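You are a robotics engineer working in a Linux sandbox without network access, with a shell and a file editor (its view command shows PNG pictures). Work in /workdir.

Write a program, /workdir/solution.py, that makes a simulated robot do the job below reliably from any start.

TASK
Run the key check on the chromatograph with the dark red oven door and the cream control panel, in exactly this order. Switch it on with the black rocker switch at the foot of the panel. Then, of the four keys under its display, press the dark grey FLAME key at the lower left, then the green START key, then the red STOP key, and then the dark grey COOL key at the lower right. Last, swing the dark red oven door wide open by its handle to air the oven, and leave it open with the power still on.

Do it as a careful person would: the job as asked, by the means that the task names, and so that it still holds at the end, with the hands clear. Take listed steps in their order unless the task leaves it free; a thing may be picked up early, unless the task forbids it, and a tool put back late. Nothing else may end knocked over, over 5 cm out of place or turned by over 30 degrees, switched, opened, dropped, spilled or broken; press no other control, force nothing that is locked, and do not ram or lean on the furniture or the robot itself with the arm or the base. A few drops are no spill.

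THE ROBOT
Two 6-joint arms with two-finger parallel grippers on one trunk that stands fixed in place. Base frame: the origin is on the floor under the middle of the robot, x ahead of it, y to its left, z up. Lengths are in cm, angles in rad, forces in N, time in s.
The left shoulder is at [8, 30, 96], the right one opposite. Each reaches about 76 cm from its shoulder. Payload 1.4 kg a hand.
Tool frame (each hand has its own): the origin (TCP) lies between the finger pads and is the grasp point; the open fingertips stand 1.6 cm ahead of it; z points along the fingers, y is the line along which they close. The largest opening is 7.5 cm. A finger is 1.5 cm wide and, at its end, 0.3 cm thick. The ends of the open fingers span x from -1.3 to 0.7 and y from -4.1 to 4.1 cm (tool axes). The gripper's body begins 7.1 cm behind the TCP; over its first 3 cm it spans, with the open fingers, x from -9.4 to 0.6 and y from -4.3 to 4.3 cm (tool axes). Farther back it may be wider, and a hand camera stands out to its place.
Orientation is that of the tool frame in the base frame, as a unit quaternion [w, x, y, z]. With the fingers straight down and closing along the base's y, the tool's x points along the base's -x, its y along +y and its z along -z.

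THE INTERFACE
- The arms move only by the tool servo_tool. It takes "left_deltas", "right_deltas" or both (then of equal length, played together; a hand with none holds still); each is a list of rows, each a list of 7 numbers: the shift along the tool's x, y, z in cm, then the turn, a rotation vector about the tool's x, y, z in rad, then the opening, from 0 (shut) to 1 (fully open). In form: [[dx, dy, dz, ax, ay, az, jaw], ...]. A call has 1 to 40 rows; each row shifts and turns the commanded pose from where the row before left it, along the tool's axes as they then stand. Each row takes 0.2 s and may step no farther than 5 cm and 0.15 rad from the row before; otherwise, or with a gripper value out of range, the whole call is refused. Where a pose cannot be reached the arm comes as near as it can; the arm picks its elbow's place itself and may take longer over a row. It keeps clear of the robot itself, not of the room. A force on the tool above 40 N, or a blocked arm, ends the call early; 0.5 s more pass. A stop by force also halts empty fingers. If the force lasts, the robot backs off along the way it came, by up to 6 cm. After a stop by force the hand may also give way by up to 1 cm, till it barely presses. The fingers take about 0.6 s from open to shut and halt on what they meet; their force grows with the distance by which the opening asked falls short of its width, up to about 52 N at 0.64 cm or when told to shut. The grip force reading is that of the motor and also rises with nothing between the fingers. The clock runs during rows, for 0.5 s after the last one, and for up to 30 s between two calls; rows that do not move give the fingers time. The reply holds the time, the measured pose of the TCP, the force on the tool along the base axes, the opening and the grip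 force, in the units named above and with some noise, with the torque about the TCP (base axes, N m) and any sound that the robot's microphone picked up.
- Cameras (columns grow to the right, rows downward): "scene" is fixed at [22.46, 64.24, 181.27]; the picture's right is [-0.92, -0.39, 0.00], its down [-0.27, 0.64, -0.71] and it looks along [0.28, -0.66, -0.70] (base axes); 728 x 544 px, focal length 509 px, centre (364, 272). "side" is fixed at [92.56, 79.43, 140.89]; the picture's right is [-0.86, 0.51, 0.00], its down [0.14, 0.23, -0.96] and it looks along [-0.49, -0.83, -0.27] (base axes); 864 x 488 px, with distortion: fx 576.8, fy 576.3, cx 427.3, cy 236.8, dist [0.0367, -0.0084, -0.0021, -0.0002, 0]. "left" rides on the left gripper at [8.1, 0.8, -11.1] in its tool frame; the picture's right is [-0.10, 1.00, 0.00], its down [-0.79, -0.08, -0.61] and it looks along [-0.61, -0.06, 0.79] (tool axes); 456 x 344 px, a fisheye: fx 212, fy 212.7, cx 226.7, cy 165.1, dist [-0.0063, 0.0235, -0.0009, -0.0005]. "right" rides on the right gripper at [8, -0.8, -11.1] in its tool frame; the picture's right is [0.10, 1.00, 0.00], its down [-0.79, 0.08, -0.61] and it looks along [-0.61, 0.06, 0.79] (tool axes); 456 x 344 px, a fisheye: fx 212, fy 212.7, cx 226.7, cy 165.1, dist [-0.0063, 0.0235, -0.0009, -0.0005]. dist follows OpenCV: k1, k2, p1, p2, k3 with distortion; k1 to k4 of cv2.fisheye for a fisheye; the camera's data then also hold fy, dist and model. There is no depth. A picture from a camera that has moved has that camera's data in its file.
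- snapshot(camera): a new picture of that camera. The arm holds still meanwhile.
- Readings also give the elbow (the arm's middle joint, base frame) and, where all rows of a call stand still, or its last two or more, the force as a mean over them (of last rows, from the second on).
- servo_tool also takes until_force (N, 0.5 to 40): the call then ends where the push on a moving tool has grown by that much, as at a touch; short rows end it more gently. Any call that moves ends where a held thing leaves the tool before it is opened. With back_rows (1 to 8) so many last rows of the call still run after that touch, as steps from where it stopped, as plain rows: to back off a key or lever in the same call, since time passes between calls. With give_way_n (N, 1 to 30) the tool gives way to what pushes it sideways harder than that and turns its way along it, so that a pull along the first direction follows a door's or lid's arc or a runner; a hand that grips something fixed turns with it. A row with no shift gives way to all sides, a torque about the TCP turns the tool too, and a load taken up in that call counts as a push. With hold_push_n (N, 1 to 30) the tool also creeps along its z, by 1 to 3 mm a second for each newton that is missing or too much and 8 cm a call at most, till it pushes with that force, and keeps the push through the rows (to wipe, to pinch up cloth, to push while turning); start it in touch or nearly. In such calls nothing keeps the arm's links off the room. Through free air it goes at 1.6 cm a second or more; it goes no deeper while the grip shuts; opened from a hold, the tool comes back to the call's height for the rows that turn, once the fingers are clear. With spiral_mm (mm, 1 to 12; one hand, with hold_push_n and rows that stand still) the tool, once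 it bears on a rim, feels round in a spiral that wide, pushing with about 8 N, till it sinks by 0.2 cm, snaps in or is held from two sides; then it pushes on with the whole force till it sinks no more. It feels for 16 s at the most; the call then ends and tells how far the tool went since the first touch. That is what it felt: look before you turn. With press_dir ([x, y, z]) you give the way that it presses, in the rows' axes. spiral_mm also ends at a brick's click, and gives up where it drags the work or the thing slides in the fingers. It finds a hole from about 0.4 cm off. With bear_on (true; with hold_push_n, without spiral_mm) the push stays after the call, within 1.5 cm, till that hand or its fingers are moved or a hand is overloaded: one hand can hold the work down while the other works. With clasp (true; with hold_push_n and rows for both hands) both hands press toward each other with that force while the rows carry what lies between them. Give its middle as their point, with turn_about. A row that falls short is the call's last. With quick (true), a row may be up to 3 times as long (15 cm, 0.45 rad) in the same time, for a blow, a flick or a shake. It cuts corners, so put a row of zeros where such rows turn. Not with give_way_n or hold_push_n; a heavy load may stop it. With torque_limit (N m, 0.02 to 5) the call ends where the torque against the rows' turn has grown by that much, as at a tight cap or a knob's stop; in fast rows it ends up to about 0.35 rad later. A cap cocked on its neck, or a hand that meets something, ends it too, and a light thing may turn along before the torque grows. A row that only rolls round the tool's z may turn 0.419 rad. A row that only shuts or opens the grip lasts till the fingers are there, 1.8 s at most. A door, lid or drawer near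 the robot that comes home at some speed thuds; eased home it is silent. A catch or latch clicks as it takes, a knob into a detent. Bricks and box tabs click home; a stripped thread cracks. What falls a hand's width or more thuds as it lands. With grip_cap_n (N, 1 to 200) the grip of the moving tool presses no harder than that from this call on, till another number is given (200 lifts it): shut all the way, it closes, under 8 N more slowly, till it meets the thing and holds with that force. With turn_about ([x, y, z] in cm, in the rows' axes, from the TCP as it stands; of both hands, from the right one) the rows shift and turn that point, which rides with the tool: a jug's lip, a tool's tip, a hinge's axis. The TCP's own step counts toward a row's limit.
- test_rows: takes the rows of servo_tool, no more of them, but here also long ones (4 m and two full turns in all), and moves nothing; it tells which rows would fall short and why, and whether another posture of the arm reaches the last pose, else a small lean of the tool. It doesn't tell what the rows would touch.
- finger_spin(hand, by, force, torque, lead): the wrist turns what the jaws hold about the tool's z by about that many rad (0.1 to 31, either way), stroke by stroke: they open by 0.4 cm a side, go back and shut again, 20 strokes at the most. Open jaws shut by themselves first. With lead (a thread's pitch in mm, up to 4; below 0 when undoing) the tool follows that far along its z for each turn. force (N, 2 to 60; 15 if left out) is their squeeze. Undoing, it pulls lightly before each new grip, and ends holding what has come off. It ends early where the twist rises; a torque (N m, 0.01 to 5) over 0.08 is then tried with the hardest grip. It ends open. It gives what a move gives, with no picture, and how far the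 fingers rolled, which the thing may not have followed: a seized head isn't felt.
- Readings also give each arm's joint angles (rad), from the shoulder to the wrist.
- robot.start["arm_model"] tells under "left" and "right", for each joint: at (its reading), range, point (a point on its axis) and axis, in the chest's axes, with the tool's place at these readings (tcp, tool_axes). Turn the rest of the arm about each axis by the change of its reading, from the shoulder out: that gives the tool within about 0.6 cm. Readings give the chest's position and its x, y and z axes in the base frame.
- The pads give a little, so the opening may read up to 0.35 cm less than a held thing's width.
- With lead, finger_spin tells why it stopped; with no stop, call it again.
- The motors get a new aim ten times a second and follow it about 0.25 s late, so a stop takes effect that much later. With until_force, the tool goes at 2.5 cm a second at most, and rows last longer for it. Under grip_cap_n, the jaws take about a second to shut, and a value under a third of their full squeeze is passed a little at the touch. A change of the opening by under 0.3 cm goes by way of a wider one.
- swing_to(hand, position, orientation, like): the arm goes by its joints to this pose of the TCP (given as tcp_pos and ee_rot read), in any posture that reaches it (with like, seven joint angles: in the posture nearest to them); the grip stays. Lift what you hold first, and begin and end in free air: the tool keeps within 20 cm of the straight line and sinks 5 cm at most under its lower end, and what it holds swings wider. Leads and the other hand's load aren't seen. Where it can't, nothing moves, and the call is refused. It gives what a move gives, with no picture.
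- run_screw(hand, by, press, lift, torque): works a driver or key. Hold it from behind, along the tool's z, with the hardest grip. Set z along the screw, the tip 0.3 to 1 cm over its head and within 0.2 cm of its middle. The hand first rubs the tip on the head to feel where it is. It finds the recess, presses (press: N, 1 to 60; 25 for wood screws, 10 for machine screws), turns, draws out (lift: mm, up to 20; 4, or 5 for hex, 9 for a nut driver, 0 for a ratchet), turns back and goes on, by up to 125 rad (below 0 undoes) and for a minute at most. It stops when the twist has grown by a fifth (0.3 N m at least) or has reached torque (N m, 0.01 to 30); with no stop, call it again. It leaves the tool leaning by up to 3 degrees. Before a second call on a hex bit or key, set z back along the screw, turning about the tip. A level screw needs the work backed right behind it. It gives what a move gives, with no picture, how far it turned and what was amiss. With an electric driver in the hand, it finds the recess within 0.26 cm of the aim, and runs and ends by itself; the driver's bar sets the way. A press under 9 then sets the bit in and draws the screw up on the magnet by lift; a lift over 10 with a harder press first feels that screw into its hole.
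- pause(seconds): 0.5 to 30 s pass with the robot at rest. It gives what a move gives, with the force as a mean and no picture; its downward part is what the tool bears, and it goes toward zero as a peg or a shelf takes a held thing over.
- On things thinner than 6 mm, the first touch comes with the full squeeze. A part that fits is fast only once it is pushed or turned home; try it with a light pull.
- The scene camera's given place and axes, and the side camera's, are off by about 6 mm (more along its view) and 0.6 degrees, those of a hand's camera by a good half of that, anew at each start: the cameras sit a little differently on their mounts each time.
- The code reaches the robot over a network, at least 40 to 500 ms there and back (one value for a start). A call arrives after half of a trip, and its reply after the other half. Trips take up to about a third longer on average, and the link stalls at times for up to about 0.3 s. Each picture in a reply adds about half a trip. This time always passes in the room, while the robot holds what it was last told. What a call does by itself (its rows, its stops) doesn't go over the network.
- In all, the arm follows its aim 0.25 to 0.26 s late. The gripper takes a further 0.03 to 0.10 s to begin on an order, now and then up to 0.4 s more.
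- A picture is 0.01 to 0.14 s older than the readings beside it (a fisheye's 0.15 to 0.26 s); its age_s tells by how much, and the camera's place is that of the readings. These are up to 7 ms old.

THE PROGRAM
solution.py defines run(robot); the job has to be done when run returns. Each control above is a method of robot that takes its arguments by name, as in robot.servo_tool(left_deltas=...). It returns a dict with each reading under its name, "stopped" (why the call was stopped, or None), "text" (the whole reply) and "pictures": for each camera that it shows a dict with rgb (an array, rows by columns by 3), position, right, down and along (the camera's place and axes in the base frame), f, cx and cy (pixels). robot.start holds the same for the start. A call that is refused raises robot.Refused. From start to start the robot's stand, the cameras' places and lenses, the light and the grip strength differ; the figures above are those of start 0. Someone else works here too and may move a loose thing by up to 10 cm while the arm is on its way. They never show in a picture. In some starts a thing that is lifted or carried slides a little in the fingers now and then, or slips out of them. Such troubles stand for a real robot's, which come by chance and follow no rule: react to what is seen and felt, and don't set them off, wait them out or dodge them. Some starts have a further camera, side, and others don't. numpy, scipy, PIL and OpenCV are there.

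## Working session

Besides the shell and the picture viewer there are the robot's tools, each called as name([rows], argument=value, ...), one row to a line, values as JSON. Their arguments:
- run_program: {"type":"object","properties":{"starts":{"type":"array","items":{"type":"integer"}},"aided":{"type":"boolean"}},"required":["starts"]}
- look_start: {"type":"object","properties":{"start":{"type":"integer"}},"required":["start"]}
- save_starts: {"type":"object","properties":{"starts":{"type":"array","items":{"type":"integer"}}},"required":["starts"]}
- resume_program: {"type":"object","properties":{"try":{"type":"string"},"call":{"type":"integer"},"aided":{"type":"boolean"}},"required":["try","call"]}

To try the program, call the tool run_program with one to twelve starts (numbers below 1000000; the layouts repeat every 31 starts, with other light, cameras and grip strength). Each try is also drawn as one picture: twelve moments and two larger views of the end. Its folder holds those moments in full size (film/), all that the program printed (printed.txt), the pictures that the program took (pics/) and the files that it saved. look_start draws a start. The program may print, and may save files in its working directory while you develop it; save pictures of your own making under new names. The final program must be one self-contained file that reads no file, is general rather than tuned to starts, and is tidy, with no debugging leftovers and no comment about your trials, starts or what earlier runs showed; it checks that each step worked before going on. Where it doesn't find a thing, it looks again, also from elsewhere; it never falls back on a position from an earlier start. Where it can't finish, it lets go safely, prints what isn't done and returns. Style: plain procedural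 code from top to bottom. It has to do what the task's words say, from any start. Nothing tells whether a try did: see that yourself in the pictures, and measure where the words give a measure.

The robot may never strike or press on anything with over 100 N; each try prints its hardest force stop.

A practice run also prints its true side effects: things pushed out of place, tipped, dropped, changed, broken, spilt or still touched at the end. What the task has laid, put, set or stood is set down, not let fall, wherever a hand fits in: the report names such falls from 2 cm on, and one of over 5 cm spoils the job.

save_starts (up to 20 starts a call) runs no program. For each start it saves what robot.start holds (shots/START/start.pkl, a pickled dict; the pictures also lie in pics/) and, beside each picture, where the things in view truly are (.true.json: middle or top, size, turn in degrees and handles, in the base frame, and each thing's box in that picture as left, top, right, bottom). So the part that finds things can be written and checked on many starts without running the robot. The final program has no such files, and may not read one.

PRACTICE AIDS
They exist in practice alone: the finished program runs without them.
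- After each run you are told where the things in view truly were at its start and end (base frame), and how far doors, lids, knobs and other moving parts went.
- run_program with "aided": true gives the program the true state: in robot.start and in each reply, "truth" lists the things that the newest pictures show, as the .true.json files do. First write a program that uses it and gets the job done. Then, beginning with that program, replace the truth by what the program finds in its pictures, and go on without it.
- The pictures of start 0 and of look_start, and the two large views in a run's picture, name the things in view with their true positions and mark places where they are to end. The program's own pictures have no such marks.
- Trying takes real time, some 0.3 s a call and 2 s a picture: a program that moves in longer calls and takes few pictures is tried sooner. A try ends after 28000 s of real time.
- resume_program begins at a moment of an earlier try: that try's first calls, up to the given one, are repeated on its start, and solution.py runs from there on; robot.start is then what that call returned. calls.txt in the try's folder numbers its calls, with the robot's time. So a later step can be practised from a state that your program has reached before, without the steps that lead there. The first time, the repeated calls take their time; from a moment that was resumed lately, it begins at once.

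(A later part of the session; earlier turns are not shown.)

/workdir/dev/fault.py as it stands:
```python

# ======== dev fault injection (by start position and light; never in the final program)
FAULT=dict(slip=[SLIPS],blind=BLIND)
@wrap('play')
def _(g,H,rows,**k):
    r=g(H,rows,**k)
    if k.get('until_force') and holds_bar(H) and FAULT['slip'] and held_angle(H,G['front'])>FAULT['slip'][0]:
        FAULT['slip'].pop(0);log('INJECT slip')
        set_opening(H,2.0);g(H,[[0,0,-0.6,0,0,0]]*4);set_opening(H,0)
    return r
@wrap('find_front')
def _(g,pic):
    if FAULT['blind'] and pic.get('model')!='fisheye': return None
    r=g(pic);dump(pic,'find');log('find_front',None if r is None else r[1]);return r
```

run_program(starts=[7,10,3,8,2,13], aided=true)

```text
start 7: the program ran to its end; ended at 213 s after 120 calls; force stops 0; side effects: none; picture: runs/023_start7/film.png
truly, at the start (base frame, cm): flame chromatograph power switch middle [59.7, -14.6, 94.2], turned to -0.0 degrees (shut 0.0, open 20.0); flame chromatograph flame key middle [61.4, -13.1, 118.7], slid to -0.0 (shut 0.0, open 0.2); flame chromatograph start key middle [61.4, -13.1, 121.7], slid to -0.0 (shut 0.0, open 0.2); flame chromatograph stop key middle [58.2, -16.2, 121.7], slid to -0.0 (shut 0.0, open 0.2); flame chromatograph cool key middle [58.2, -16.2, 118.7], slid to -0.0 (shut 0.0, open 0.2); flame chromatograph oven door middle [80.6, 3.3, 110.6], turned to 0.0 degrees (shut 0.0, open 105.0); autosampler vial middle [59.9, -34.3, 89.7], turned -135.0 degrees; vial rack middle [62.9, -36.1, 88.5], turned -138.0 degrees; autosampler vial middle [64.3, -39.2, 89.7], turned -135.0 degrees; bench paper middle [64.8, -40.5, 87.5], its own corners [[62.6, -29.1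, 87.5], [53.7, -37.1, 87.6], [67.1, -52.0, 87.5], [76.0, -43.9, 87.5]], 100% lying open; mouse mat middle [35.1, -72.6, 87.6], turned -135.0 degrees
truly, at the end (base frame, cm): flame chromatograph power switch middle [59.7, -14.6, 94.4], turned to 20.0 degrees (shut 0.0, open 20.0); flame chromatograph flame key middle [61.4, -13.1, 118.7], slid to -0.0 (shut 0.0, open 0.2); flame chromatograph start key middle [61.4, -13.1, 121.7], slid to -0.0 (shut 0.0, open 0.2); flame chromatograph stop key middle [58.2, -16.2, 121.7], slid to -0.0 (shut 0.0, open 0.2); flame chromatograph cool key middle [58.2, -16.2, 118.7], slid to -0.0 (shut 0.0, open 0.2); flame chromatograph oven door middle [79.6, 33.5, 110.6], turned to 95.0 degrees (shut 0.0, open 105.0); autosampler vial middle [63.2, -31.4, 89.7], turned -135.0 degrees; autosampler vial middle [59.9, -34.3, 89.7], turned -135.0 degrees; autosampler vial middle [59.7, -37.5, 89.7], turned -135.0 degrees; vial rack middle [62.9, -36.1, 88.5], turned -138.0 degrees; autosampler vial middle [64.5, -36.1, 89.7], turned -135.0 degrees; autosampler vial middle [67.6, -36.3, 89.7], turned -135.0 degrees; autosampler vial middle [64.3, -39.2, 89.7], turned -135.0 degrees; autosampler vial middle [62.7, -40.7, 89.7], turned -135.0 degrees; bench paper middle [64.8, -40.5, 87.5], its own corners [[62.6, -29.1, 87.5], [53.7, -37.1, 87.6], [67.1, -52.0, 87.5], [76.0, -43.9, 87.5]], 100% lying open
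truly, parts that move: flame chromatograph power switch turns from 0 (shut) to 20 (open) degrees: -0 at the start, -0 to 20 on the way, 20 at the end; flame chromatograph flame key slides from 0 (shut) to 2 (open) mm: -0 at the start, -0 to 2 on the way, -0 at the end; flame chromatograph start key slides from 0 (shut) to 2 (open) mm: -0 at the start, -0 to 2 on the way, -0 at the end; flame chromatograph stop key slides from 0 (shut) to 2 (open) mm: -0 at the start, -0 to 2 on the way, -0 at the end; flame chromatograph cool key slides from 0 (shut) to 2 (open) mm: -0 at the start, -0 to 2 on the way, -0 at the end; flame chromatograph oven door turns from 0 (shut) to 105 (open) degrees: 0 at the start, 0 to 95 on the way, 95 at the end; spares upper drawer slides from 0 (shut) to 360 (open) mm: 0 at the start, 0 to 0 on the way, 0 at the end; spares lower drawer slides from 0 (shut) to 360 (open) mm: 0 at the start, 0 to 0 on the way, 0 at the end
Key check done: the power is on and the oven door stands open at about 94 degrees.
{'looks': 29, 'fail': 0, 'share': 0.89, 'clicks': [1, 1, 1, 1, 1], 'ups': [3, 3, 3, 3, 3, 2, 3], 'doors': [19, 'w96.5', 94], 'stops': 2, 'disp': ['0.00', '0.57', '0.57', '0.96', '0.51', '0.54']}

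start 10: the program ran to its end; ended at 216 s after 120 calls; force stops 0; side effects: none; picture: runs/023_start10/film.png
truly, at the start (base frame, cm): flame chromatograph power switch middle [59.7, -14.6, 94.2], turned to -0.0 degrees (shut 0.0, open 20.0); flame chromatograph flame key middle [61.4, -13.1, 118.7], slid to -0.0 (shut 0.0, open 0.2); flame chromatograph start key middle [61.4, -13.1, 121.7], slid to -0.0 (shut 0.0, open 0.2); flame chromatograph stop key middle [58.2, -16.2, 121.7], slid to -0.0 (shut 0.0, open 0.2); flame chromatograph cool key middle [58.2, -16.2, 118.7], slid to -0.0 (shut 0.0, open 0.2); flame chromatograph oven door middle [80.6, 3.3, 110.6], turned to 0.0 degrees (shut 0.0, open 105.0); autosampler vial middle [59.7, -37.5, 89.7], turned -135.0 degrees; vial rack middle [62.9, -36.1, 88.5], turned -138.0 degrees; autosampler vial middle [62.7, -40.7, 89.7], turned -135.0 degrees; bench paper middle [64.8, -40.5, 87.5], its own corners [[62.6, -29.1, 87.5], [53.7, -37.1, 87.6], [67.1, -52.0, 87.5], [76.0, -43.9, 87.5]], 100% lying open; mouse mat middle [35.1, -72.6, 87.6], turned -135.0 degrees; spares upper drawer middle [72.8, -24.8, 73.4], slid to 0.0 (shut 0.0, open 36.0)
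truly, at the end (base frame, cm): flame chromatograph power switch middle [59.7, -14.6, 94.4], turned to 20.0 degrees (shut 0.0, open 20.0); flame chromatograph flame key middle [61.4, -13.1, 118.7], slid to -0.0 (shut 0.0, open 0.2); flame chromatograph start key middle [61.4, -13.1, 121.7], slid to -0.0 (shut 0.0, open 0.2); flame chromatograph stop key middle [58.2, -16.2, 121.7], slid to -0.0 (shut 0.0, open 0.2); flame chromatograph cool key middle [58.2, -16.2, 118.7], slid to -0.0 (shut 0.0, open 0.2); flame chromatograph oven door middle [79.6, 33.5, 110.6], turned to 95.3 degrees (shut 0.0, open 105.0); autosampler vial middle [63.2, -31.4, 89.7], turned -135.0 degrees; autosampler vial middle [59.9, -34.3, 89.7], turned -135.0 degrees; autosampler vial middle [59.7, -37.5, 89.7], turned -135.0 degrees; vial rack middle [62.9, -36.1, 88.5], turned -138.0 degrees; autosampler vial middle [64.5, -36.1, 89.7], turned -135.0 degrees; autosampler vial middle [67.6, -36.3, 89.7], turned -135.0 degrees; autosampler vial middle [64.3, -39.2, 89.7], turned -135.0 degrees; autosampler vial middle [62.7, -40.7, 89.7], turned -135.0 degrees; bench paper middle [64.8, -40.5, 87.5], its own corners [[62.6, -29.1, 87.5], [53.7, -37.1, 87.6], [67.1, -52.0, 87.5], [76.0, -43.9, 87.5]], 100% lying open
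truly, parts that move: flame chromatograph power switch turns from 0 (shut) to 20 (open) degrees: -0 at the start, -0 to 20 on the way, 20 at the end; flame chromatograph flame key slides from 0 (shut) to 2 (open) mm: -0 at the start, -0 to 2 on the way, -0 at the end; flame chromatograph start key slides from 0 (shut) to 2 (open) mm: -0 at the start, -0 to 2 on the way, -0 at the end; flame chromatograph stop key slides from 0 (shut) to 2 (open) mm: -0 at the start, -0 to 2 on the way, -0 at the end; flame chromatograph cool key slides from 0 (shut) to 2 (open) mm: -0 at the start, -0 to 2 on the way, -0 at the end; flame chromatograph oven door turns from 0 (shut) to 105 (open) degrees: 0 at the start, 0 to 95.3 on the way, 95.3 at the end; spares upper drawer slides from 0 (shut) to 360 (open) mm: 0 at the start, 0 to 0 on the way, 0 at the end; spares lower drawer slides from 0 (shut) to 360 (open) mm: 0 at the start, 0 to 0 on the way, 0 at the end
Key check done: the power is on and the oven door stands open at about 94 degrees.
{'looks': 29, 'fail': 0, 'share': 0.84, 'clicks': [1, 1, 1, 1, 1], 'ups': [3, 3, 3, 3, 3, 2, 3], 'doors': [19, 'w95.0', 94], 'stops': 1, 'disp': ['0.00', '0.55', '0.58', '0.97', '0.55', '0.55']}

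start 3: the program ran to its end; ended at 262 s after 124 calls; force stops 0; side effects: none; picture: runs/023_start3/film.png
truly, at the start (base frame, cm): flame chromatograph power switch middle [59.7, -21.6, 94.2], turned to -0.0 degrees (shut 0.0, open 20.0); flame chromatograph flame key middle [61.4, -20.2, 118.7], slid to -0.0 (shut 0.0, open 0.2); flame chromatograph start key middle [61.4, -20.2, 121.7], slid to -0.0 (shut 0.0, open 0.2); flame chromatograph stop key middle [58.2, -23.3, 121.7], slid to -0.0 (shut 0.0, open 0.2); flame chromatograph cool key middle [58.2, -23.3, 118.7], slid to -0.0 (shut 0.0, open 0.2); flame chromatograph oven door middle [80.6, -3.8, 110.6], turned to 0.0 degrees (shut 0.0, open 105.0); autosampler vial middle [59.9, -41.4, 89.7], turned -135.0 degrees; autosampler vial middle [59.7, -44.5, 89.7], turned -135.0 degrees; vial rack middle [62.9, -43.1, 88.5], turned -138.0 degrees; autosampler vial middle [64.5, -43.2, 89.7], turned -135.0 degrees; autosampler vial middle [62.7, -47.8, 89.7], turned -135.0 degrees; autosampler vial middle [64.3, -46.3, 89.7], turned -135.0 degrees; bench paper middle [64.8, -47.6, 87.5], its own corners [[62.6, -36.1, 87.5], [53.7, -44.2, 87.6], [67.1, -59.0, 87.5], [76.0, -51.0, 87.5]], 100% lying open; autosampler vial middle [67.6, -43.4, 89.7], turned -135.0 degrees; spares upper drawer middle [72.8, -31.9, 73.4], slid to 0.0 (shut 0.0, open 36.0)
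truly, at the end (base frame, cm): flame chromatograph power switch middle [59.7, -21.6, 94.4], turned to 20.0 degrees (shut 0.0, open 20.0); flame chromatograph flame key middle [61.4, -20.2, 118.7], slid to -0.0 (shut 0.0, open 0.2); flame chromatograph start key middle [61.4, -20.2, 121.7], slid to -0.0 (shut 0.0, open 0.2); flame chromatograph stop key middle [58.2, -23.3, 121.7], slid to -0.0 (shut 0.0, open 0.2); flame chromatograph cool key middle [58.2, -23.3, 118.7], slid to -0.0 (shut 0.0, open 0.2); flame chromatograph oven door middle [80.4, 27.2, 110.6], turned to 98.3 degrees (shut 0.0, open 105.0); autosampler vial middle [63.2, -38.5, 89.7], turned -135.0 degrees; autosampler vial middle [59.9, -41.4, 89.7], turned -135.0 degrees; autosampler vial middle [59.7, -44.5, 89.7], turned -135.0 degrees; vial rack middle [62.9, -43.1, 88.5], turned -138.0 degrees; autosampler vial middle [64.5, -43.2, 89.7], turned -135.0 degrees; autosampler vial middle [67.6, -43.4, 89.7], turned -135.0 degrees; autosampler vial middle [64.3, -46.3, 89.7], turned -135.0 degrees; autosampler vial middle [62.7, -47.8, 89.7], turned -135.0 degrees; bench paper middle [64.8, -47.6, 87.5], its own corners [[62.6, -36.1, 87.5], [53.7, -44.2, 87.6], [67.1, -59.0, 87.5], [76.0, -51.0, 87.5]], 100% lying open
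truly, parts that move: flame chromatograph power switch turns from 0 (shut) to 20 (open) degrees: -0 at the start, -0 to 20 on the way, 20 at the end; flame chromatograph flame key slides from 0 (shut) to 2 (open) mm: -0 at the start, -0 to 2 on the way, -0 at the end; flame chromatograph start key slides from 0 (shut) to 2 (open) mm: -0 at the start, -0 to 2 on the way, -0 at the end; flame chromatograph stop key slides from 0 (shut) to 2 (open) mm: -0 at the start, -0 to 2 on the way, -0 at the end; flame chromatograph cool key slides from 0 (shut) to 2 (open) mm: -0 at the start, -0 to 2 on the way, -0 at the end; flame chromatograph oven door turns from 0 (shut) to 105 (open) degrees: 0 at the start, 0 to 98.3 on the way, 98.3 at the end; spares upper drawer slides from 0 (shut) to 360 (open) mm: 0 at the start, 0 to 0 on the way, 0 at the end; spares lower drawer slides from 0 (shut) to 360 (open) mm: 0 at the start, 0 to 0 on the way, 0 at the end
Key check done: the power is on and the oven door stands open at about 99 degrees.
{'looks': 30, 'fail': 0, 'share': 0.82, 'clicks': [1, 1, 1, 1, 1], 'ups': [4, 3, 3, 3, 3, 2, 3], 'doors': [21, 'w99.0', None], 'stops': 1, 'disp': ['0.00', '0.48', '0.48', '0.95', '0.51', '0.51']}

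start 8: the program ran to its end; ended at 247 s after 127 calls; force stops 0; side effects: none; picture: runs/023_start8/film.png
truly, at the start (base frame, cm): flame chromatograph power switch middle [66.8, -21.6, 94.2], turned to -0.0 degrees (shut 0.0, open 20.0); flame chromatograph flame key middle [68.4, -20.2, 118.7], slid to -0.0 (shut 0.0, open 0.2); flame chromatograph start key middle [68.4, -20.2, 121.7], slid to -0.0 (shut 0.0, open 0.2); flame chromatograph stop key middle [65.3, -23.3, 121.7], slid to -0.0 (shut 0.0, open 0.2); flame chromatograph cool key middle [65.3, -23.3, 118.7], slid to -0.0 (shut 0.0, open 0.2); flame chromatograph oven door middle [87.6, -3.8, 110.6], turned to 0.0 degrees (shut 0.0, open 105.0); autosampler vial middle [67.0, -41.4, 89.7], turned -135.0 degrees; autosampler vial middle [66.8, -44.5, 89.7], turned -135.0 degrees; vial rack middle [70.0, -43.1, 88.5], turned -138.0 degrees; autosampler vial middle [71.6, -43.2, 89.7], turned -135.0 degrees; autosampler vial middle [71.4, -46.3, 89.7], turned -135.0 degrees; bench paper middle [71.9, -47.6, 87.5], its own corners [[69.7, -36.1, 87.5], [60.8, -44.2, 87.6], [74.1, -59.0, 87.5], [83.1, -51.0, 87.5]], 100% lying open; spares upper drawer middle [79.8, -31.9, 73.4], slid to 0.0 (shut 0.0, open 36.0)
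truly, at the end (base frame, cm): flame chromatograph power switch middle [66.8, -21.6, 94.4], turned to 20.0 degrees (shut 0.0, open 20.0); flame chromatograph flame key middle [68.4, -20.2, 118.7], slid to -0.0 (shut 0.0, open 0.2); flame chromatograph start key middle [68.4, -20.2, 121.7], slid to -0.0 (shut 0.0, open 0.2); flame chromatograph stop key middle [65.3, -23.3, 121.7], slid to -0.0 (shut 0.0, open 0.2); flame chromatograph cool key middle [65.3, -23.3, 118.7], slid to -0.0 (shut 0.0, open 0.2); flame chromatograph oven door middle [85.4, 25.0, 110.6], turned to 89.8 degrees (shut 0.0, open 105.0); autosampler vial middle [67.0, -41.4, 89.7], turned -135.0 degrees; autosampler vial middle [70.2, -38.5, 89.7], turned -135.0 degrees; autosampler vial middle [66.8, -44.5, 89.7], turned -135.0 degrees; vial rack middle [70.0, -43.1, 88.5], turned -138.0 degrees; autosampler vial middle [71.6, -43.2, 89.7], turned -135.0 degrees; autosampler vial middle [71.4, -46.3, 89.7], turned -135.0 degrees; autosampler vial middle [69.8, -47.8, 89.7], turned -135.0 degrees; autosampler vial middle [74.7, -43.4, 89.7], turned -135.0 degrees; bench paper middle [71.9, -47.6, 87.5], its own corners [[69.7, -36.1, 87.5], [60.8, -44.2, 87.6], [74.1, -59.0, 87.5], [83.1, -51.0, 87.5]], 100% lying open
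truly, parts that move: flame chromatograph power switch turns from 0 (shut) to 20 (open) degrees: -0 at the start, -0 to 20 on the way, 20 at the end; flame chromatograph flame key slides from 0 (shut) to 2 (open) mm: -0 at the start, -0 to 2 on the way, -0 at the end; flame chromatograph start key slides from 0 (shut) to 2 (open) mm: -0 at the start, -0 to 2 on the way, -0 at the end; flame chromatograph stop key slides from 0 (shut) to 2 (open) mm: -0 at the start, -0 to 2 on the way, -0 at the end; flame chromatograph cool key slides from 0 (shut) to 2 (open) mm: -0 at the start, -0 to 2 on the way, -0 at the end; flame chromatograph oven door turns from 0 (shut) to 105 (open) degrees: 0 at the start, 0 to 89.8 on the way, 89.8 at the end; spares upper drawer slides from 0 (shut) to 360 (open) mm: 0 at the start, 0 to 0 on the way, 0 at the end; spares lower drawer slides from 0 (shut) to 360 (open) mm: 0 at the start, 0 to 0 on the way, 0 at the end
Key check done: the power is on and the oven door stands open at about 89 degrees.
{'looks': 31, 'fail': 0, 'share': 0.88, 'clicks': [1, 1, 1, 1, 1], 'ups': [5, 4, 2, 2, 5, 2, 2], 'doors': [20, 'w90.5', 89], 'stops': 0, 'disp': ['0.00', '0.40', '0.45', '0.88', '0.44', '0.44']}

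start 2: the program ran to its end; ended at 251 s after 134 calls; force stops 0; side effects: none; picture: runs/023_start2/film.png
truly, at the start (base frame, cm): flame chromatograph power switch middle [63.2, -18.1, 94.2], turned to -0.0 degrees (shut 0.0, open 20.0); flame chromatograph flame key middle [64.9, -16.7, 118.7], slid to -0.0 (shut 0.0, open 0.2); flame chromatograph start key middle [64.9, -16.7, 121.7], slid to -0.0 (shut 0.0, open 0.2); flame chromatograph stop key middle [61.8, -19.8, 121.7], slid to -0.0 (shut 0.0, open 0.2); flame chromatograph cool key middle [61.8, -19.8, 118.7], slid to -0.0 (shut 0.0, open 0.2); flame chromatograph oven door middle [84.1, -0.3, 110.6], turned to 0.0 degrees (shut 0.0, open 105.0); autosampler vial middle [63.4, -37.9, 89.7], turned -135.0 degrees; autosampler vial middle [63.3, -41.0, 89.7], turned -135.0 degrees; vial rack middle [66.5, -39.6, 88.5], turned -138.0 degrees; autosampler vial middle [66.2, -44.3, 89.7], turned -135.0 degrees; autosampler vial middle [67.9, -42.8, 89.7], turned -135.0 degrees; bench paper middle [68.4, -44.1, 87.5], its own corners [[66.1, -32.6, 87.5], [57.2, -40.6, 87.6], [70.6, -55.5, 87.5], [79.5, -47.5, 87.5]], 100% lying open; spares upper drawer middle [76.3, -28.4, 73.4], slid to 0.0 (shut 0.0, open 36.0)
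truly, at the end (base frame, cm): flame chromatograph power switch middle [63.2, -18.1, 94.4], turned to 20.0 degrees (shut 0.0, open 20.0); flame chromatograph flame key middle [64.9, -16.7, 118.7], slid to -0.0 (shut 0.0, open 0.2); flame chromatograph start key middle [64.9, -16.7, 121.7], slid to -0.0 (shut 0.0, open 0.2); flame chromatograph stop key middle [61.8, -19.8, 121.7], slid to -0.0 (shut 0.0, open 0.2); flame chromatograph cool key middle [61.8, -19.8, 118.7], slid to -0.0 (shut 0.0, open 0.2); flame chromatograph oven door middle [82.3, 29.0, 110.6], turned to 91.6 degrees (shut 0.0, open 105.0); autosampler vial middle [63.4, -37.9, 89.7], turned -135.0 degrees; autosampler vial middle [66.7, -34.9, 89.7], turned -135.0 degrees; autosampler vial middle [63.3, -41.0, 89.7], turned -135.0 degrees; vial rack middle [66.5, -39.6, 88.5], turned -138.0 degrees; autosampler vial middle [68.0, -39.7, 89.7], turned -135.0 degrees; autosampler vial middle [67.9, -42.8, 89.7], turned -135.0 degrees; autosampler vial middle [66.2, -44.3, 89.7], turned -135.0 degrees; autosampler vial middle [71.1, -39.8, 89.7], turned -135.0 degrees; bench paper middle [68.4, -44.1, 87.5], its own corners [[66.1, -32.6, 87.5], [57.2, -40.6, 87.6], [70.6, -55.5, 87.5], [79.5, -47.5, 87.5]], 100% lying open
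truly, parts that move: flame chromatograph power switch turns from 0 (shut) to 20 (open) degrees: -0 at the start, -0 to 20 on the way, 20 at the end; flame chromatograph flame key slides from 0 (shut) to 2 (open) mm: -0 at the start, -0 to 2 on the way, -0 at the end; flame chromatograph start key slides from 0 (shut) to 2 (open) mm: -0 at the start, -0 to 2 on the way, -0 at the end; flame chromatograph stop key slides from 0 (shut) to 2 (open) mm: -0 at the start, -0 to 2 on the way, -0 at the end; flame chromatograph cool key slides from 0 (shut) to 2 (open) mm: -0 at the start, -0 to 2 on the way, -0 at the end; flame chromatograph oven door turns from 0 (shut) to 105 (open) degrees: 0 at the start, 0 to 91.6 on the way, 91.6 at the end; spares upper drawer slides from 0 (shut) to 360 (open) mm: 0 at the start, 0 to 0 on the way, 0 at the end; spares lower drawer slides from 0 (shut) to 360 (open) mm: 0 at the start, 0 to 0 on the way, 0 at the end
Key check done: the power is on and the oven door stands open at about 90 degrees.
{'looks': 33, 'fail': 0, 'share': 0.83, 'clicks': [1, 1, 1, 1, 1], 'ups': [4, 4, 3, 4, 3, 2, 4], 'doors': [19, 'w90.5', 90], 'stops': 0, 'disp': ['0.00', '0.52', '0.56', '0.96', '0.52', '0.53']}

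start 13: the program ran to its end; ended at 216 s after 122 calls; force stops 0; side effects: none; picture: runs/023_start13/film.png
truly, at the start (base frame, cm): flame chromatograph power switch middle [59.7, -14.6, 94.2], turned to -0.0 degrees (shut 0.0, open 20.0); flame chromatograph flame key middle [61.4, -13.1, 118.7], slid to -0.0 (shut 0.0, open 0.2); flame chromatograph start key middle [61.4, -13.1, 121.7], slid to -0.0 (shut 0.0, open 0.2); flame chromatograph stop key middle [58.2, -16.2, 121.7], slid to -0.0 (shut 0.0, open 0.2); flame chromatograph cool key middle [58.2, -16.2, 118.7], slid to -0.0 (shut 0.0, open 0.2); flame chromatograph oven door middle [80.6, 3.3, 110.6], turned to 0.0 degrees (shut 0.0, open 105.0); autosampler vial middle [59.9, -34.3, 89.7], turned -135.0 degrees; autosampler vial middle [59.7, -37.5, 89.7], turned -135.0 degrees; vial rack middle [62.9, -36.1, 88.5], turned -138.0 degrees; autosampler vial middle [62.7, -40.7, 89.7], turned -135.0 degrees; autosampler vial middle [64.5, -36.1, 89.7], turned -135.0 degrees; autosampler vial middle [64.3, -39.2, 89.7], turned -135.0 degrees; bench paper middle [64.8, -40.5, 87.5], its own corners [[62.6, -29.1, 87.5], [53.7, -37.1, 87.6], [67.1, -52.0, 87.5], [76.0, -43.9, 87.5]], 100% lying open; mouse mat middle [35.1, -72.6, 87.6], turned -135.0 degrees; spares upper drawer middle [72.8, -24.8, 73.4], slid to 0.0 (shut 0.0, open 36.0)
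truly, at the end (base frame, cm): flame chromatograph power switch middle [59.7, -14.6, 94.4], turned to 20.0 degrees (shut 0.0, open 20.0); flame chromatograph flame key middle [61.4, -13.1, 118.7], slid to -0.0 (shut 0.0, open 0.2); flame chromatograph start key middle [61.4, -13.1, 121.7], slid to -0.0 (shut 0.0, open 0.2); flame chromatograph stop key middle [58.2, -16.2, 121.7], slid to -0.0 (shut 0.0, open 0.2); flame chromatograph cool key middle [58.2, -16.2, 118.7], slid to -0.0 (shut 0.0, open 0.2); flame chromatograph oven door middle [79.5, 33.4, 110.6], turned to 94.6 degrees (shut 0.0, open 105.0); autosampler vial middle [63.2, -31.4, 89.7], turned -135.0 degrees; autosampler vial middle [59.9, -34.3, 89.7], turned -135.0 degrees; autosampler vial middle [59.7, -37.5, 89.7], turned -135.0 degrees; vial rack middle [62.9, -36.1, 88.5], turned -138.0 degrees; autosampler vial middle [64.5, -36.1, 89.7], turned -135.0 degrees; autosampler vial middle [67.6, -36.3, 89.7], turned -135.0 degrees; autosampler vial middle [64.3, -39.2, 89.7], turned -135.0 degrees; autosampler vial middle [62.7, -40.7, 89.7], turned -135.0 degrees; bench paper middle [64.8, -40.5, 87.5], its own corners [[62.6, -29.1, 87.5], [53.7, -37.1, 87.6], [67.1, -52.0, 87.5], [76.0, -43.9, 87.5]], 100% lying open
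truly, parts that move: flame chromatograph power switch turns from 0 (shut) to 20 (open) degrees: -0 at the start, -0 to 20 on the way, 20 at the end; flame chromatograph flame key slides from 0 (shut) to 2 (open) mm: -0 at the start, -0 to 2 on the way, -0 at the end; flame chromatograph start key slides from 0 (shut) to 2 (open) mm: -0 at the start, -0 to 2 on the way, -0 at the end; flame chromatograph stop key slides from 0 (shut) to 2 (open) mm: -0 at the start, -0 to 2 on the way, -0 at the end; flame chromatograph cool key slides from 0 (shut) to 2 (open) mm: -0 at the start, -0 to 2 on the way, -0 at the end; flame chromatograph oven door turns from 0 (shut) to 105 (open) degrees: 0 at the start, 0 to 94.6 on the way, 94.6 at the end; spares upper drawer slides from 0 (shut) to 360 (open) mm: 0 at the start, 0 to 0 on the way, 0 at the end; spares lower drawer slides from 0 (shut) to 360 (open) mm: 0 at the start, 0 to 0 on the way, 0 at the end
Key check done: the power is on and the oven door stands open at about 93 degrees.
{'looks': 29, 'fail': 0, 'share': 0.76, 'clicks': [1, 1, 1, 1, 1], 'ups': [3, 3, 3, 3, 3, 2, 3], 'doors': [21, 'w95.5', 93], 'stops': 0, 'disp': ['0.00', '0.53', '0.56', '0.97', '0.54', '0.50']}
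```

```bash
cd /workdir; for s in 7 10 3 8 2 13; do echo == $s; grep -n -E "STOP|back|door seen|widest" runs/023_start$s/log.txt | cut -c1-330; done; cat dev/t21.py
```

```text
== 7
40:140 r play STOP [-12.89 -18.09  14.92]  F [ 1. -0. -0.] w 1.78 el 1.32  powe=20 oven=20 right hand out of reach, approached as far as the arm can: row 1 (row 1: the arm can't take that pose from this posture; short by 0.0 cm and 0.052 rad)
41:143 r back [-10.49 -19.96  21.94]  F [-9. -2.  1.] w 1.78 el 1.42  powe=20 oven=21.5
42:door seen 19
49:widest 96.5
59:205 l play STOP [-52.55 -20.28  48.34]  F [-11.  -2.   3.] w 1.78 el 0.92  powe=20 oven=95 left hand out of reach, approached as far as the arm can: row 15 (row 15: joint 4 at its end (1 is at the shoulder); short by 0.7 cm and 0.0 rad)
60:205 l back [-52.55 -20.28  48.34]  F [-11.  -2.   3.] w 1.78 el 0.92  powe=20 oven=95 left hand out of reach, approached as far as the arm can: row 15 (row 15: joint 4 at its end (1 is at the shoulder); short by 0.7 cm and 0.0 rad)
61:door seen 94
== 10
41:145 r back [-10.44 -19.85  21.79]  F [-6. -1.  2.] w 1.85 el 1.57  powe=20 oven=20.8
42:door seen 19
49:widest 95.0
58:205 l play STOP [-53.71 -18.2   37.59]  F [-1.  0.  1.] w 1.79 el 0.61  powe=20 oven=94.5 left hand out of reach, approached as far as the arm can: row 1 (row 1: the arm can't take that pose from this posture; short by 0.0 cm and 0.087 rad)
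59:209 l back [-51.33 -20.84  49.82]  F [-6. -2.  1.] w 1.79 el 0.97  powe=20 oven=95.3
60:door seen 94
== 3
42:180 r back [-10.19 -19.78  21.98]  F [-5. -1. -1.] w 1.78 el 1.84  powe=20 oven=22
43:door seen 21
50:widest 99.0
59:248 l play STOP [-56.48 -18.22  36.26]  F [ 5. -0.  2.] w 1.78 el 0.65  powe=20 oven=97.8 left hand out of reach, approached as far as the arm can: row 1 (row 1: the arm can't take that pose from this posture; short by 0.0 cm and 0.087 rad)
60:252 l back [-55.21 -20.29  49.21]  F [-7. -2.  1.] w 1.78 el 1.08  powe=20 oven=98.3
61:door seen None
== 8
44:174 r back [-10.52 -20.39  21.9 ]  F [-6. -2. -1.] w 1.77 el 1.50  powe=20 oven=21.3
45:door seen 20
51:widest 90.5
61:237 l back [-46.93 -20.24  49.95]  F [-7. -2. -2.] w 1.77 el 1.44  powe=20 oven=89.8
62:door seen 89
== 2
44:170 r back [-10.58 -20.08  21.83]  F [-6.  0. -0.] w 1.77 el 1.50  powe=20 oven=21.2
45:door seen 19
53:widest 90.5
63:241 l back [-47.14 -20.5   49.68]  F [-11.  -3.  -3.] w 1.77 el 1.34  powe=20 oven=91.6
64:door seen 90
== 13
41:144 r back [-10.19 -20.09  21.92]  F [-5. -1. -0.] w 1.78 el 1.49  powe=20 oven=21.9
42:door seen 21
49:widest 95.5
59:208 l back [-51.61 -20.29  49.95]  F [-4. -2.  0.] w 1.78 el 1.16  powe=20 oven=94.6
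60:door seen 93
from t9 import *
def curve(pic,front):
    colours = pic["smooth"]
    redness = (colours[..., 0] - colours[..., 1:].max(2)) / (colours.sum(2) + 40)
    red = np.clip(redness / 0.1, 0, 1)
    pose = chain(inverse(camera_pose(pic)), front)
    scores, brush = [], np.ones((9, 9), np.uint8)
    for angle in range(111):
        door = silhouette(pic, place(chain(pose, swung(angle)), DOOR_CORNERS))
        inside, outside = door - cv2.erode(door, brush), cv2.dilate(door, brush) - door
        scores.append(cv2.mean(red, inside)[0] - cv2.mean(red, outside)[0])
    return np.array(scores)
ims=[]
for d in sorted(sum([glob.glob('/workdir/runs/'+a+'_*') for a in sys.argv[1:]],[])):
    for f in sorted(glob.glob(d+'/v*.pkl')):
        p=pickle.load(open(f,'rb'))
        if p['tag']!='door': continue
        p=prepared(p);s=curve(p,p['front']);b=s.argmax();far=np.abs(np.arange(111)-b)>10
        print(d[-11:],b,'best %.2f'%s[b],'rival %.2f at %d'%(s[far].max(),np.arange(111)[far][s[far].argmax()]))
        if b>60:
            im=p['rgb'][...,::-1].copy();m=silhouette(p,place(chain(chain(inverse(camera_pose(p)),p['front']),swung(b)),DOOR_CORNERS))
            cv2.drawContours(im,cv2.findContours(m,0,1)[0],-1,(0,255,0),1);ims.append(cv2.resize(im,(400,300),interpolation=cv2.INTER_AREA))
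sheet(ims[:12],3)
```

View /workdir/runs/023_start3/film.png

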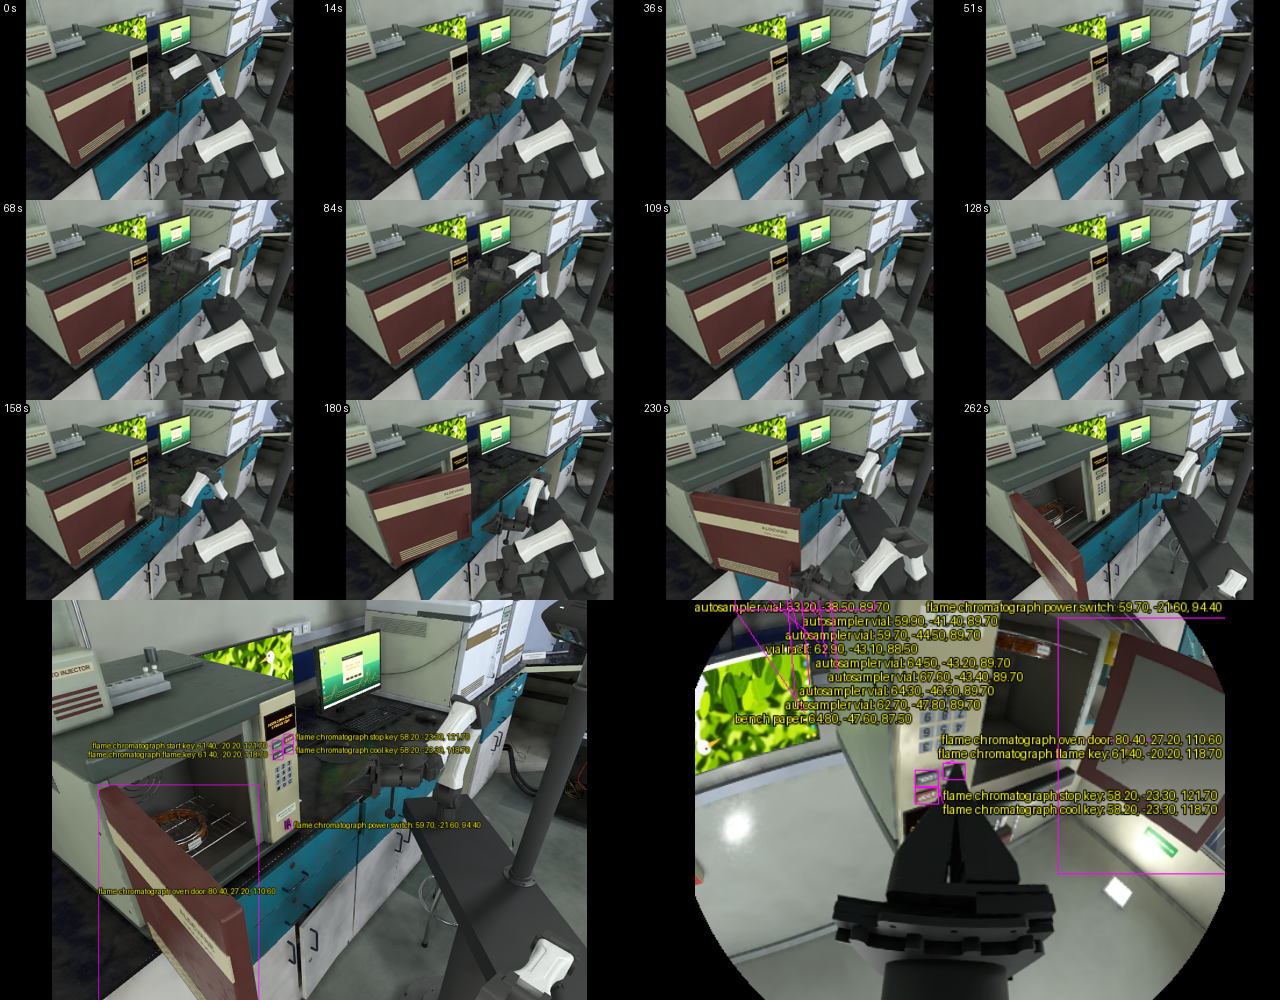

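```bash
cd /workdir/dev; head -1 ../runs/023_start3/log.txt; python3 t21.py 023
```

```text
front [ 58.73 -20.9  119.15] scene
023_start10 19 best 0.63 rival 0.27 at 35
023_start10 94 best 0.38 rival 0.04 at 83
023_start13 21 best 0.53 rival 0.19 at 9
023_start13 93 best 0.53 rival 0.24 at 82
/023_start2 19 best 0.57 rival 0.22 at 33
/023_start2 90 best 0.55 rival 0.14 at 101
/023_start3 21 best 0.66 rival 0.14 at 32
/023_start3 97 best 0.22 rival 0.09 at 85
/023_start7 19 best 0.61 rival 0.27 at 33
/023_start7 94 best 0.30 rival 0.06 at 83
/023_start8 20 best 0.57 rival 0.28 at 3
/023_start8 89 best 0.39 rival 0.07 at 78
```

View /tmp/a.png

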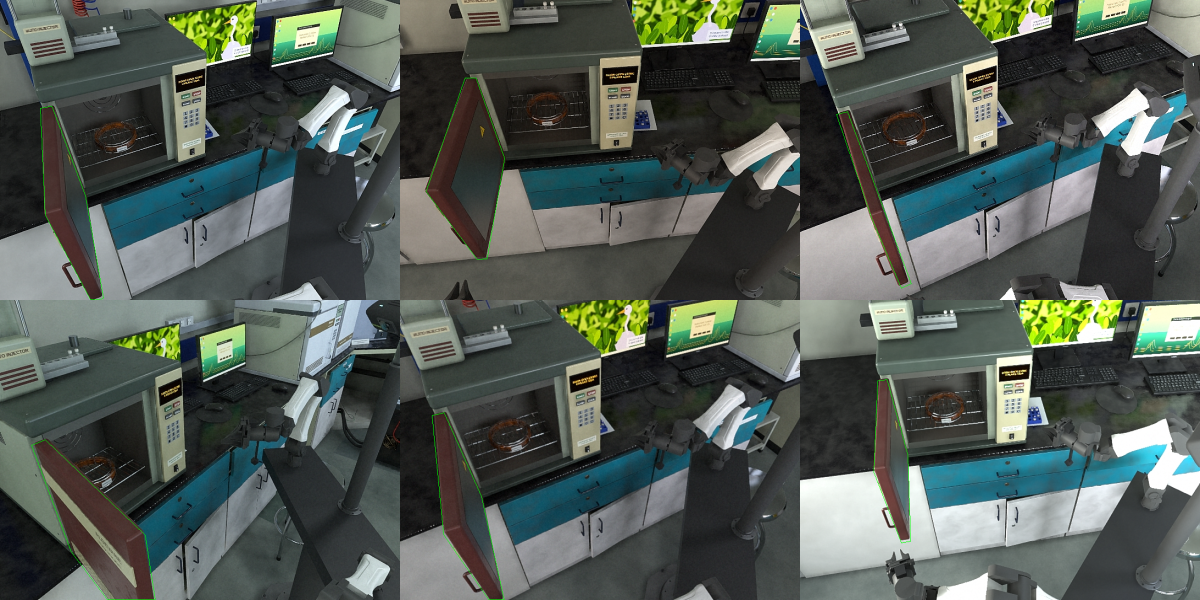

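```bash
cd /workdir; cat dev/final.py dev/dbg.py > solution.py; sed 's/SLIPS/8,40,65/; s/BLIND/False/' dev/fault.py >> solution.py; python3 -m py_compile solution.py && echo ok
```

```text
ok
```

run_program(starts=[7,8], aided=true)

```text
start 7: the program ran to its end; ended at 292 s after 176 calls; force stops 0; side effects: none; picture: runs/024_start7/film.png
truly, at the start (base frame, cm): flame chromatograph power switch middle [59.7, -14.6, 94.2], turned to -0.0 degrees (shut 0.0, open 20.0); flame chromatograph flame key middle [61.4, -13.1, 118.7], slid to -0.0 (shut 0.0, open 0.2); flame chromatograph start key middle [61.4, -13.1, 121.7], slid to -0.0 (shut 0.0, open 0.2); flame chromatograph stop key middle [58.2, -16.2, 121.7], slid to -0.0 (shut 0.0, open 0.2); flame chromatograph cool key middle [58.2, -16.2, 118.7], slid to -0.0 (shut 0.0, open 0.2); flame chromatograph oven door middle [80.6, 3.3, 110.6], turned to 0.0 degrees (shut 0.0, open 105.0); autosampler vial middle [59.9, -34.3, 89.7], turned -135.0 degrees; vial rack middle [62.9, -36.1, 88.5], turned -138.0 degrees; autosampler vial middle [64.3, -39.2, 89.7], turned -135.0 degrees; bench paper middle [64.8, -40.5, 87.5], its own corners [[62.6, -29.1, 87.5], [53.7, -37.1, 87.6], [67.1, -52.0, 87.5], [76.0, -43.9, 87.5]], 100% lying open; mouse mat middle [35.1, -72.6, 87.6], turned -135.0 degrees
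truly, at the end (base frame, cm): flame chromatograph power switch middle [59.7, -14.6, 94.4], turned to 20.0 degrees (shut 0.0, open 20.0); flame chromatograph flame key middle [61.4, -13.1, 118.7], slid to -0.0 (shut 0.0, open 0.2); flame chromatograph start key middle [61.4, -13.1, 121.7], slid to -0.0 (shut 0.0, open 0.2); flame chromatograph stop key middle [58.2, -16.2, 121.7], slid to -0.0 (shut 0.0, open 0.2); flame chromatograph cool key middle [58.2, -16.2, 118.7], slid to -0.0 (shut 0.0, open 0.2); flame chromatograph oven door middle [79.9, 33.8, 110.6], turned to 96.3 degrees (shut 0.0, open 105.0); autosampler vial middle [59.9, -34.3, 89.7], turned -135.0 degrees; autosampler vial middle [63.2, -31.4, 89.7], turned -135.0 degrees; autosampler vial middle [59.7, -37.5, 89.7], turned -135.0 degrees; vial rack middle [62.9, -36.1, 88.5], turned -138.0 degrees; autosampler vial middle [64.5, -36.1, 89.7], turned -135.0 degrees; autosampler vial middle [64.3, -39.2, 89.7], turned -135.0 degrees; autosampler vial middle [67.6, -36.3, 89.7], turned -135.0 degrees; autosampler vial middle [62.7, -40.7, 89.7], turned -135.0 degrees; bench paper middle [64.8, -40.5, 87.5], its own corners [[62.6, -29.1, 87.5], [53.7, -37.1, 87.6], [67.1, -52.0, 87.5], [76.0, -43.9, 87.5]], 100% lying open
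truly, parts that move: flame chromatograph power switch turns from 0 (shut) to 20 (open) degrees: -0 at the start, -0 to 20 on the way, 20 at the end; flame chromatograph flame key slides from 0 (shut) to 2 (open) mm: -0 at the start, -0 to 2 on the way, -0 at the end; flame chromatograph start key slides from 0 (shut) to 2 (open) mm: -0 at the start, -0 to 2 on the way, -0 at the end; flame chromatograph stop key slides from 0 (shut) to 2 (open) mm: -0 at the start, -0 to 2 on the way, -0 at the end; flame chromatograph cool key slides from 0 (shut) to 2 (open) mm: -0 at the start, -0 to 2 on the way, -0 at the end; flame chromatograph oven door turns from 0 (shut) to 105 (open) degrees: 0 at the start, 0 to 96.3 on the way, 96.3 at the end; spares upper drawer slides from 0 (shut) to 360 (open) mm: 0 at the start, 0 to 0 on the way, 0 at the end; spares lower drawer slides from 0 (shut) to 360 (open) mm: 0 at the start, 0 to 0 on the way, 0 at the end
Key check done: the power is on and the oven door stands open at about 95 degrees.
{'looks': 40, 'fail': 0, 'share': 0.88, 'clicks': [1, 1, 1, 1, 1], 'ups': [3, 3, 3, 3, 3, 2, 3, 3, 3, 2], 'doors': [9, 20, 'w96.5', 44, 'w96.5', 68, 'w95.5', 95], 'stops': 0, 'disp': ['0.00', '0.56', '0.59', '0.98', '0.56', '0.54']}

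start 8: the program ran to its end; ended at 329 s after 180 calls; force stops 0; side effects: none; picture: runs/024_start8/film.png
truly, at the start (base frame, cm): flame chromatograph power switch middle [66.8, -21.6, 94.2], turned to -0.0 degrees (shut 0.0, open 20.0); flame chromatograph flame key middle [68.4, -20.2, 118.7], slid to -0.0 (shut 0.0, open 0.2); flame chromatograph start key middle [68.4, -20.2, 121.7], slid to -0.0 (shut 0.0, open 0.2); flame chromatograph stop key middle [65.3, -23.3, 121.7], slid to -0.0 (shut 0.0, open 0.2); flame chromatograph cool key middle [65.3, -23.3, 118.7], slid to -0.0 (shut 0.0, open 0.2); flame chromatograph oven door middle [87.6, -3.8, 110.6], turned to 0.0 degrees (shut 0.0, open 105.0); autosampler vial middle [67.0, -41.4, 89.7], turned -135.0 degrees; autosampler vial middle [66.8, -44.5, 89.7], turned -135.0 degrees; vial rack middle [70.0, -43.1, 88.5], turned -138.0 degrees; autosampler vial middle [71.6, -43.2, 89.7], turned -135.0 degrees; autosampler vial middle [71.4, -46.3, 89.7], turned -135.0 degrees; bench paper middle [71.9, -47.6, 87.5], its own corners [[69.7, -36.1, 87.5], [60.8, -44.2, 87.6], [74.1, -59.0, 87.5], [83.1, -51.0, 87.5]], 100% lying open; spares upper drawer middle [79.8, -31.9, 73.4], slid to 0.0 (shut 0.0, open 36.0)
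truly, at the end (base frame, cm): flame chromatograph power switch middle [66.8, -21.6, 94.4], turned to 20.0 degrees (shut 0.0, open 20.0); flame chromatograph flame key middle [68.4, -20.2, 118.7], slid to -0.0 (shut 0.0, open 0.2); flame chromatograph start key middle [68.4, -20.2, 121.7], slid to -0.0 (shut 0.0, open 0.2); flame chromatograph stop key middle [65.3, -23.3, 121.7], slid to -0.0 (shut 0.0, open 0.2); flame chromatograph cool key middle [65.3, -23.3, 118.7], slid to -0.0 (shut 0.0, open 0.2); flame chromatograph oven door middle [84.7, 24.1, 110.6], turned to 86.6 degrees (shut 0.0, open 105.0); autosampler vial middle [67.0, -41.4, 89.7], turned -135.0 degrees; autosampler vial middle [70.2, -38.5, 89.7], turned -135.0 degrees; autosampler vial middle [66.8, -44.5, 89.7], turned -135.0 degrees; vial rack middle [70.0, -43.1, 88.5], turned -138.0 degrees; autosampler vial middle [71.6, -43.2, 89.7], turned -135.0 degrees; autosampler vial middle [71.4, -46.3, 89.7], turned -135.0 degrees; autosampler vial middle [69.8, -47.8, 89.7], turned -135.0 degrees; autosampler vial middle [74.7, -43.4, 89.7], turned -135.0 degrees; bench paper middle [71.9, -47.6, 87.5], its own corners [[69.7, -36.1, 87.5], [60.8, -44.2, 87.6], [74.1, -59.0, 87.5], [83.1, -51.0, 87.5]], 100% lying open
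truly, parts that move: flame chromatograph power switch turns from 0 (shut) to 20 (open) degrees: -0 at the start, -0 to 20 on the way, 20 at the end; flame chromatograph flame key slides from 0 (shut) to 2 (open) mm: -0 at the start, -0 to 2 on the way, -0 at the end; flame chromatograph start key slides from 0 (shut) to 2 (open) mm: -0 at the start, -0 to 2 on the way, -0 at the end; flame chromatograph stop key slides from 0 (shut) to 2 (open) mm: -0 at the start, -0 to 2 on the way, -0 at the end; flame chromatograph cool key slides from 0 (shut) to 2 (open) mm: -0 at the start, -0 to 2 on the way, -0 at the end; flame chromatograph oven door turns from 0 (shut) to 105 (open) degrees: 0 at the start, 0 to 86.6 on the way, 86.6 at the end; spares upper drawer slides from 0 (shut) to 360 (open) mm: 0 at the start, 0 to 0 on the way, 0 at the end; spares lower drawer slides from 0 (shut) to 360 (open) mm: 0 at the start, 0 to 0 on the way, 0 at the end
Key check done: the power is on and the oven door stands open at about 86 degrees.
{'looks': 40, 'fail': 0, 'share': 0.78, 'clicks': [1, 1, 1, 1, 1], 'ups': [5, 4, 2, 2, 4, 2, 2, 2, 3, 2], 'doors': [9, 20, 'w90.5', 40, 'w91.0', 74, 'w90.5', 86], 'stops': 0, 'disp': ['0.00', '0.39', '0.41', '0.92', '0.46', '0.41']}
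```

```bash
cd /workdir; tail -16 runs/024_start8/log.txt | cut -c1-200; echo; tail -16 runs/023_start8/log.txt | cut -c1-200;  echo; tail -16 runs/023_start2/log.txt | cut -c1-200
```

```text
296 l play [-40.57 -18.25  36.46]  F [8. 0. 5.] w 2.79 el 0.88  powe=20 oven=74.8
298 l play [-40.63 -18.19  36.48] ang 75.4 F [4. 2. 3.] w 0.87 el 0.88  powe=20 oven=75.6
widest 90.5
301 l play [-41.09 -18.22  36.62] ang 76.1 F [6. 1. 4.] w 0.87 el 0.86  powe=20 oven=76
302 l play [-42.12 -18.16  36.73] ang 77.6 F [-4.  1.  0.] w 0.90 el 0.85  powe=20 oven=77.6
304 l play [-43.25 -18.22  36.86] ang 79.2 F [8. 0. 6.] w 0.87 el 0.82  powe=20 oven=79.2
306 l play [-44.44 -18.19  36.98] ang 81.0 F [-0.  0.  1.] w 0.87 el 0.80  powe=20 oven=80.9
308 l play [-45.33 -18.22  37.02] ang 82.2 F [5. 1. 3.] w 0.87 el 0.78  powe=20 oven=82.2
310 l play [-46.2  -18.26  37.06] ang 83.5 F [13. -0.  7.] w 0.87 el 0.75  powe=20 oven=83.4
312 l play [-47.03 -18.27  37.21] ang 84.7 F [ 6. -0.  3.] w 0.87 el 0.72  powe=20 oven=84.4
313 l play [-47.61 -18.23  37.11] ang 85.5 F [ 1. -0.  2.] w 0.87 el 0.70  powe=20 oven=85.4
315 l play [-48.14 -18.34  37.18]  F [8. 1. 2.] w 1.77 el 0.70  powe=20 oven=85.5
319 l back [-45.67 -20.51  49.61]  F [-6. -2. -2.] w 1.77 el 1.40  powe=20 oven=86.6
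door seen 86
324 r display [-1.74  6.86  7.49] v45 fit 0.92 998 a=69.9 F [ 5. -4.  3.] w 0.00 el 1.00  powe=20 oven=86.6
lit 0.37 like 0.41

197 l play [-13.57 -18.61  15.37]  F [1. 0. 5.] w 2.85 el 1.51  powe=20 oven=21.3
199 l play [-13.56 -18.66  15.36] ang 21.4 F [1. 0. 5.] w 0.87 el 1.51  powe=20 oven=21.3
widest 90.5
203 l play [-16.01 -18.8   19.72] ang 28.9 F [-2. -0. -8.] w 0.87 el 1.72  powe=20 oven=28.6
208 l play [-20.84 -19.11  25.8 ] ang 40.6 F [-2.  1. -5.] w 0.87 el 1.90  powe=20 oven=40.3
213 l play [-27.   -19.32  30.95] ang 52.6 F [ 0. -1. -4.] w 0.87 el 1.92  powe=20 oven=52.4
218 l play [-33.5  -19.46  34.42] ang 63.7 F [ 4.  0. -1.] w 0.87 el 1.76  powe=20 oven=63.4
223 l play [-41.37 -19.54  36.72] ang 76.0 F [ 9. -1.  4.] w 0.87 el 1.42  powe=20 oven=75.8
227 l play [-46.61 -19.54  37.25] ang 83.8 F [ 8. -1.  3.] w 0.87 el 1.06  powe=20 oven=83.7
229 l play [-48.79 -19.51  37.24] ang 87.1 F [10. -1.  4.] w 0.87 el 0.83  powe=20 oven=86.9
231 l play [-50.02 -19.51  37.18] ang 88.9 F [13. -2.  5.] w 0.87 el 0.65  powe=20 oven=88.7
233 l play [-50.53 -18.59  37.47]  F [2. 1. 1.] w 1.77 el 0.62  powe=20 oven=89
237 l back [-46.93 -20.24  49.95]  F [-7. -2. -2.] w 1.77 el 1.44  powe=20 oven=89.8
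door seen 89
242 r display [-1.62  6.71  7.23] v32 fit 0.93 1007 a=72.3 F [ 6. -3.  3.] w 0.00 el 1.01  powe=20 oven=89.8
lit 0.37 like 0.44

200 l play [-13.57 -18.48  15.39]  F [4. 1. 8.] w 2.82 el 1.79  powe=20 oven=21.2
202 l play [-13.63 -18.47  15.39] ang 21.4 F [2. 0. 3.] w 0.87 el 1.79  powe=20 oven=21.2
widest 90.5
208 l play [-16.68 -18.42  21.28] ang 31.4 F [ 1. -0. -4.] w 0.87 el 2.00  powe=20 oven=30.9
212 l play [-21.03 -18.26  26.98] ang 42.1 F [2. 0. 0.] w 0.87 el 2.08  powe=20 oven=41.7
217 l play [-28.01 -17.89  32.67] ang 55.3 F [10.  1.  9.] w 0.87 el 2.01  powe=20 oven=55.5
222 l play [-36.68 -17.35  36.58] ang 69.1 F [4. 3. 4.] w 0.87 el 1.75  powe=20 oven=70.3
227 l play [-44.85 -16.83  38.18] ang 81.3 F [11.  3.  7.] w 0.87 el 1.30  powe=20 oven=82.8
231 l play [-48.86 -16.52  38.29] ang 87.1 F [8. 3. 5.] w 0.87 el 0.94  powe=20 oven=88.8
233 l play [-50.09 -16.38  38.26] ang 88.9 F [8. 2. 5.] w 0.87 el 0.73  powe=20 oven=90.5
234 l play [-50.58 -16.34  38.2 ] ang 89.7 F [7. 3. 5.] w 0.87 el 0.62  powe=20 oven=91.1
236 l play [-50.71 -16.31  38.28]  F [7. 2. 5.] w 1.77 el 0.61  powe=20 oven=90.7
241 l back [-47.14 -20.5   49.68]  F [-11.  -3.  -3.] w 1.77 el 1.34  powe=20 oven=91.6
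door seen 90
247 r display [-2.32  6.75  8.22] v34 fit 0.91 977 a=75.5 F [ 5. -3.  2.] w 0.00 el 1.12  powe=20 oven=91.6
lit 0.42 like 0.53
```

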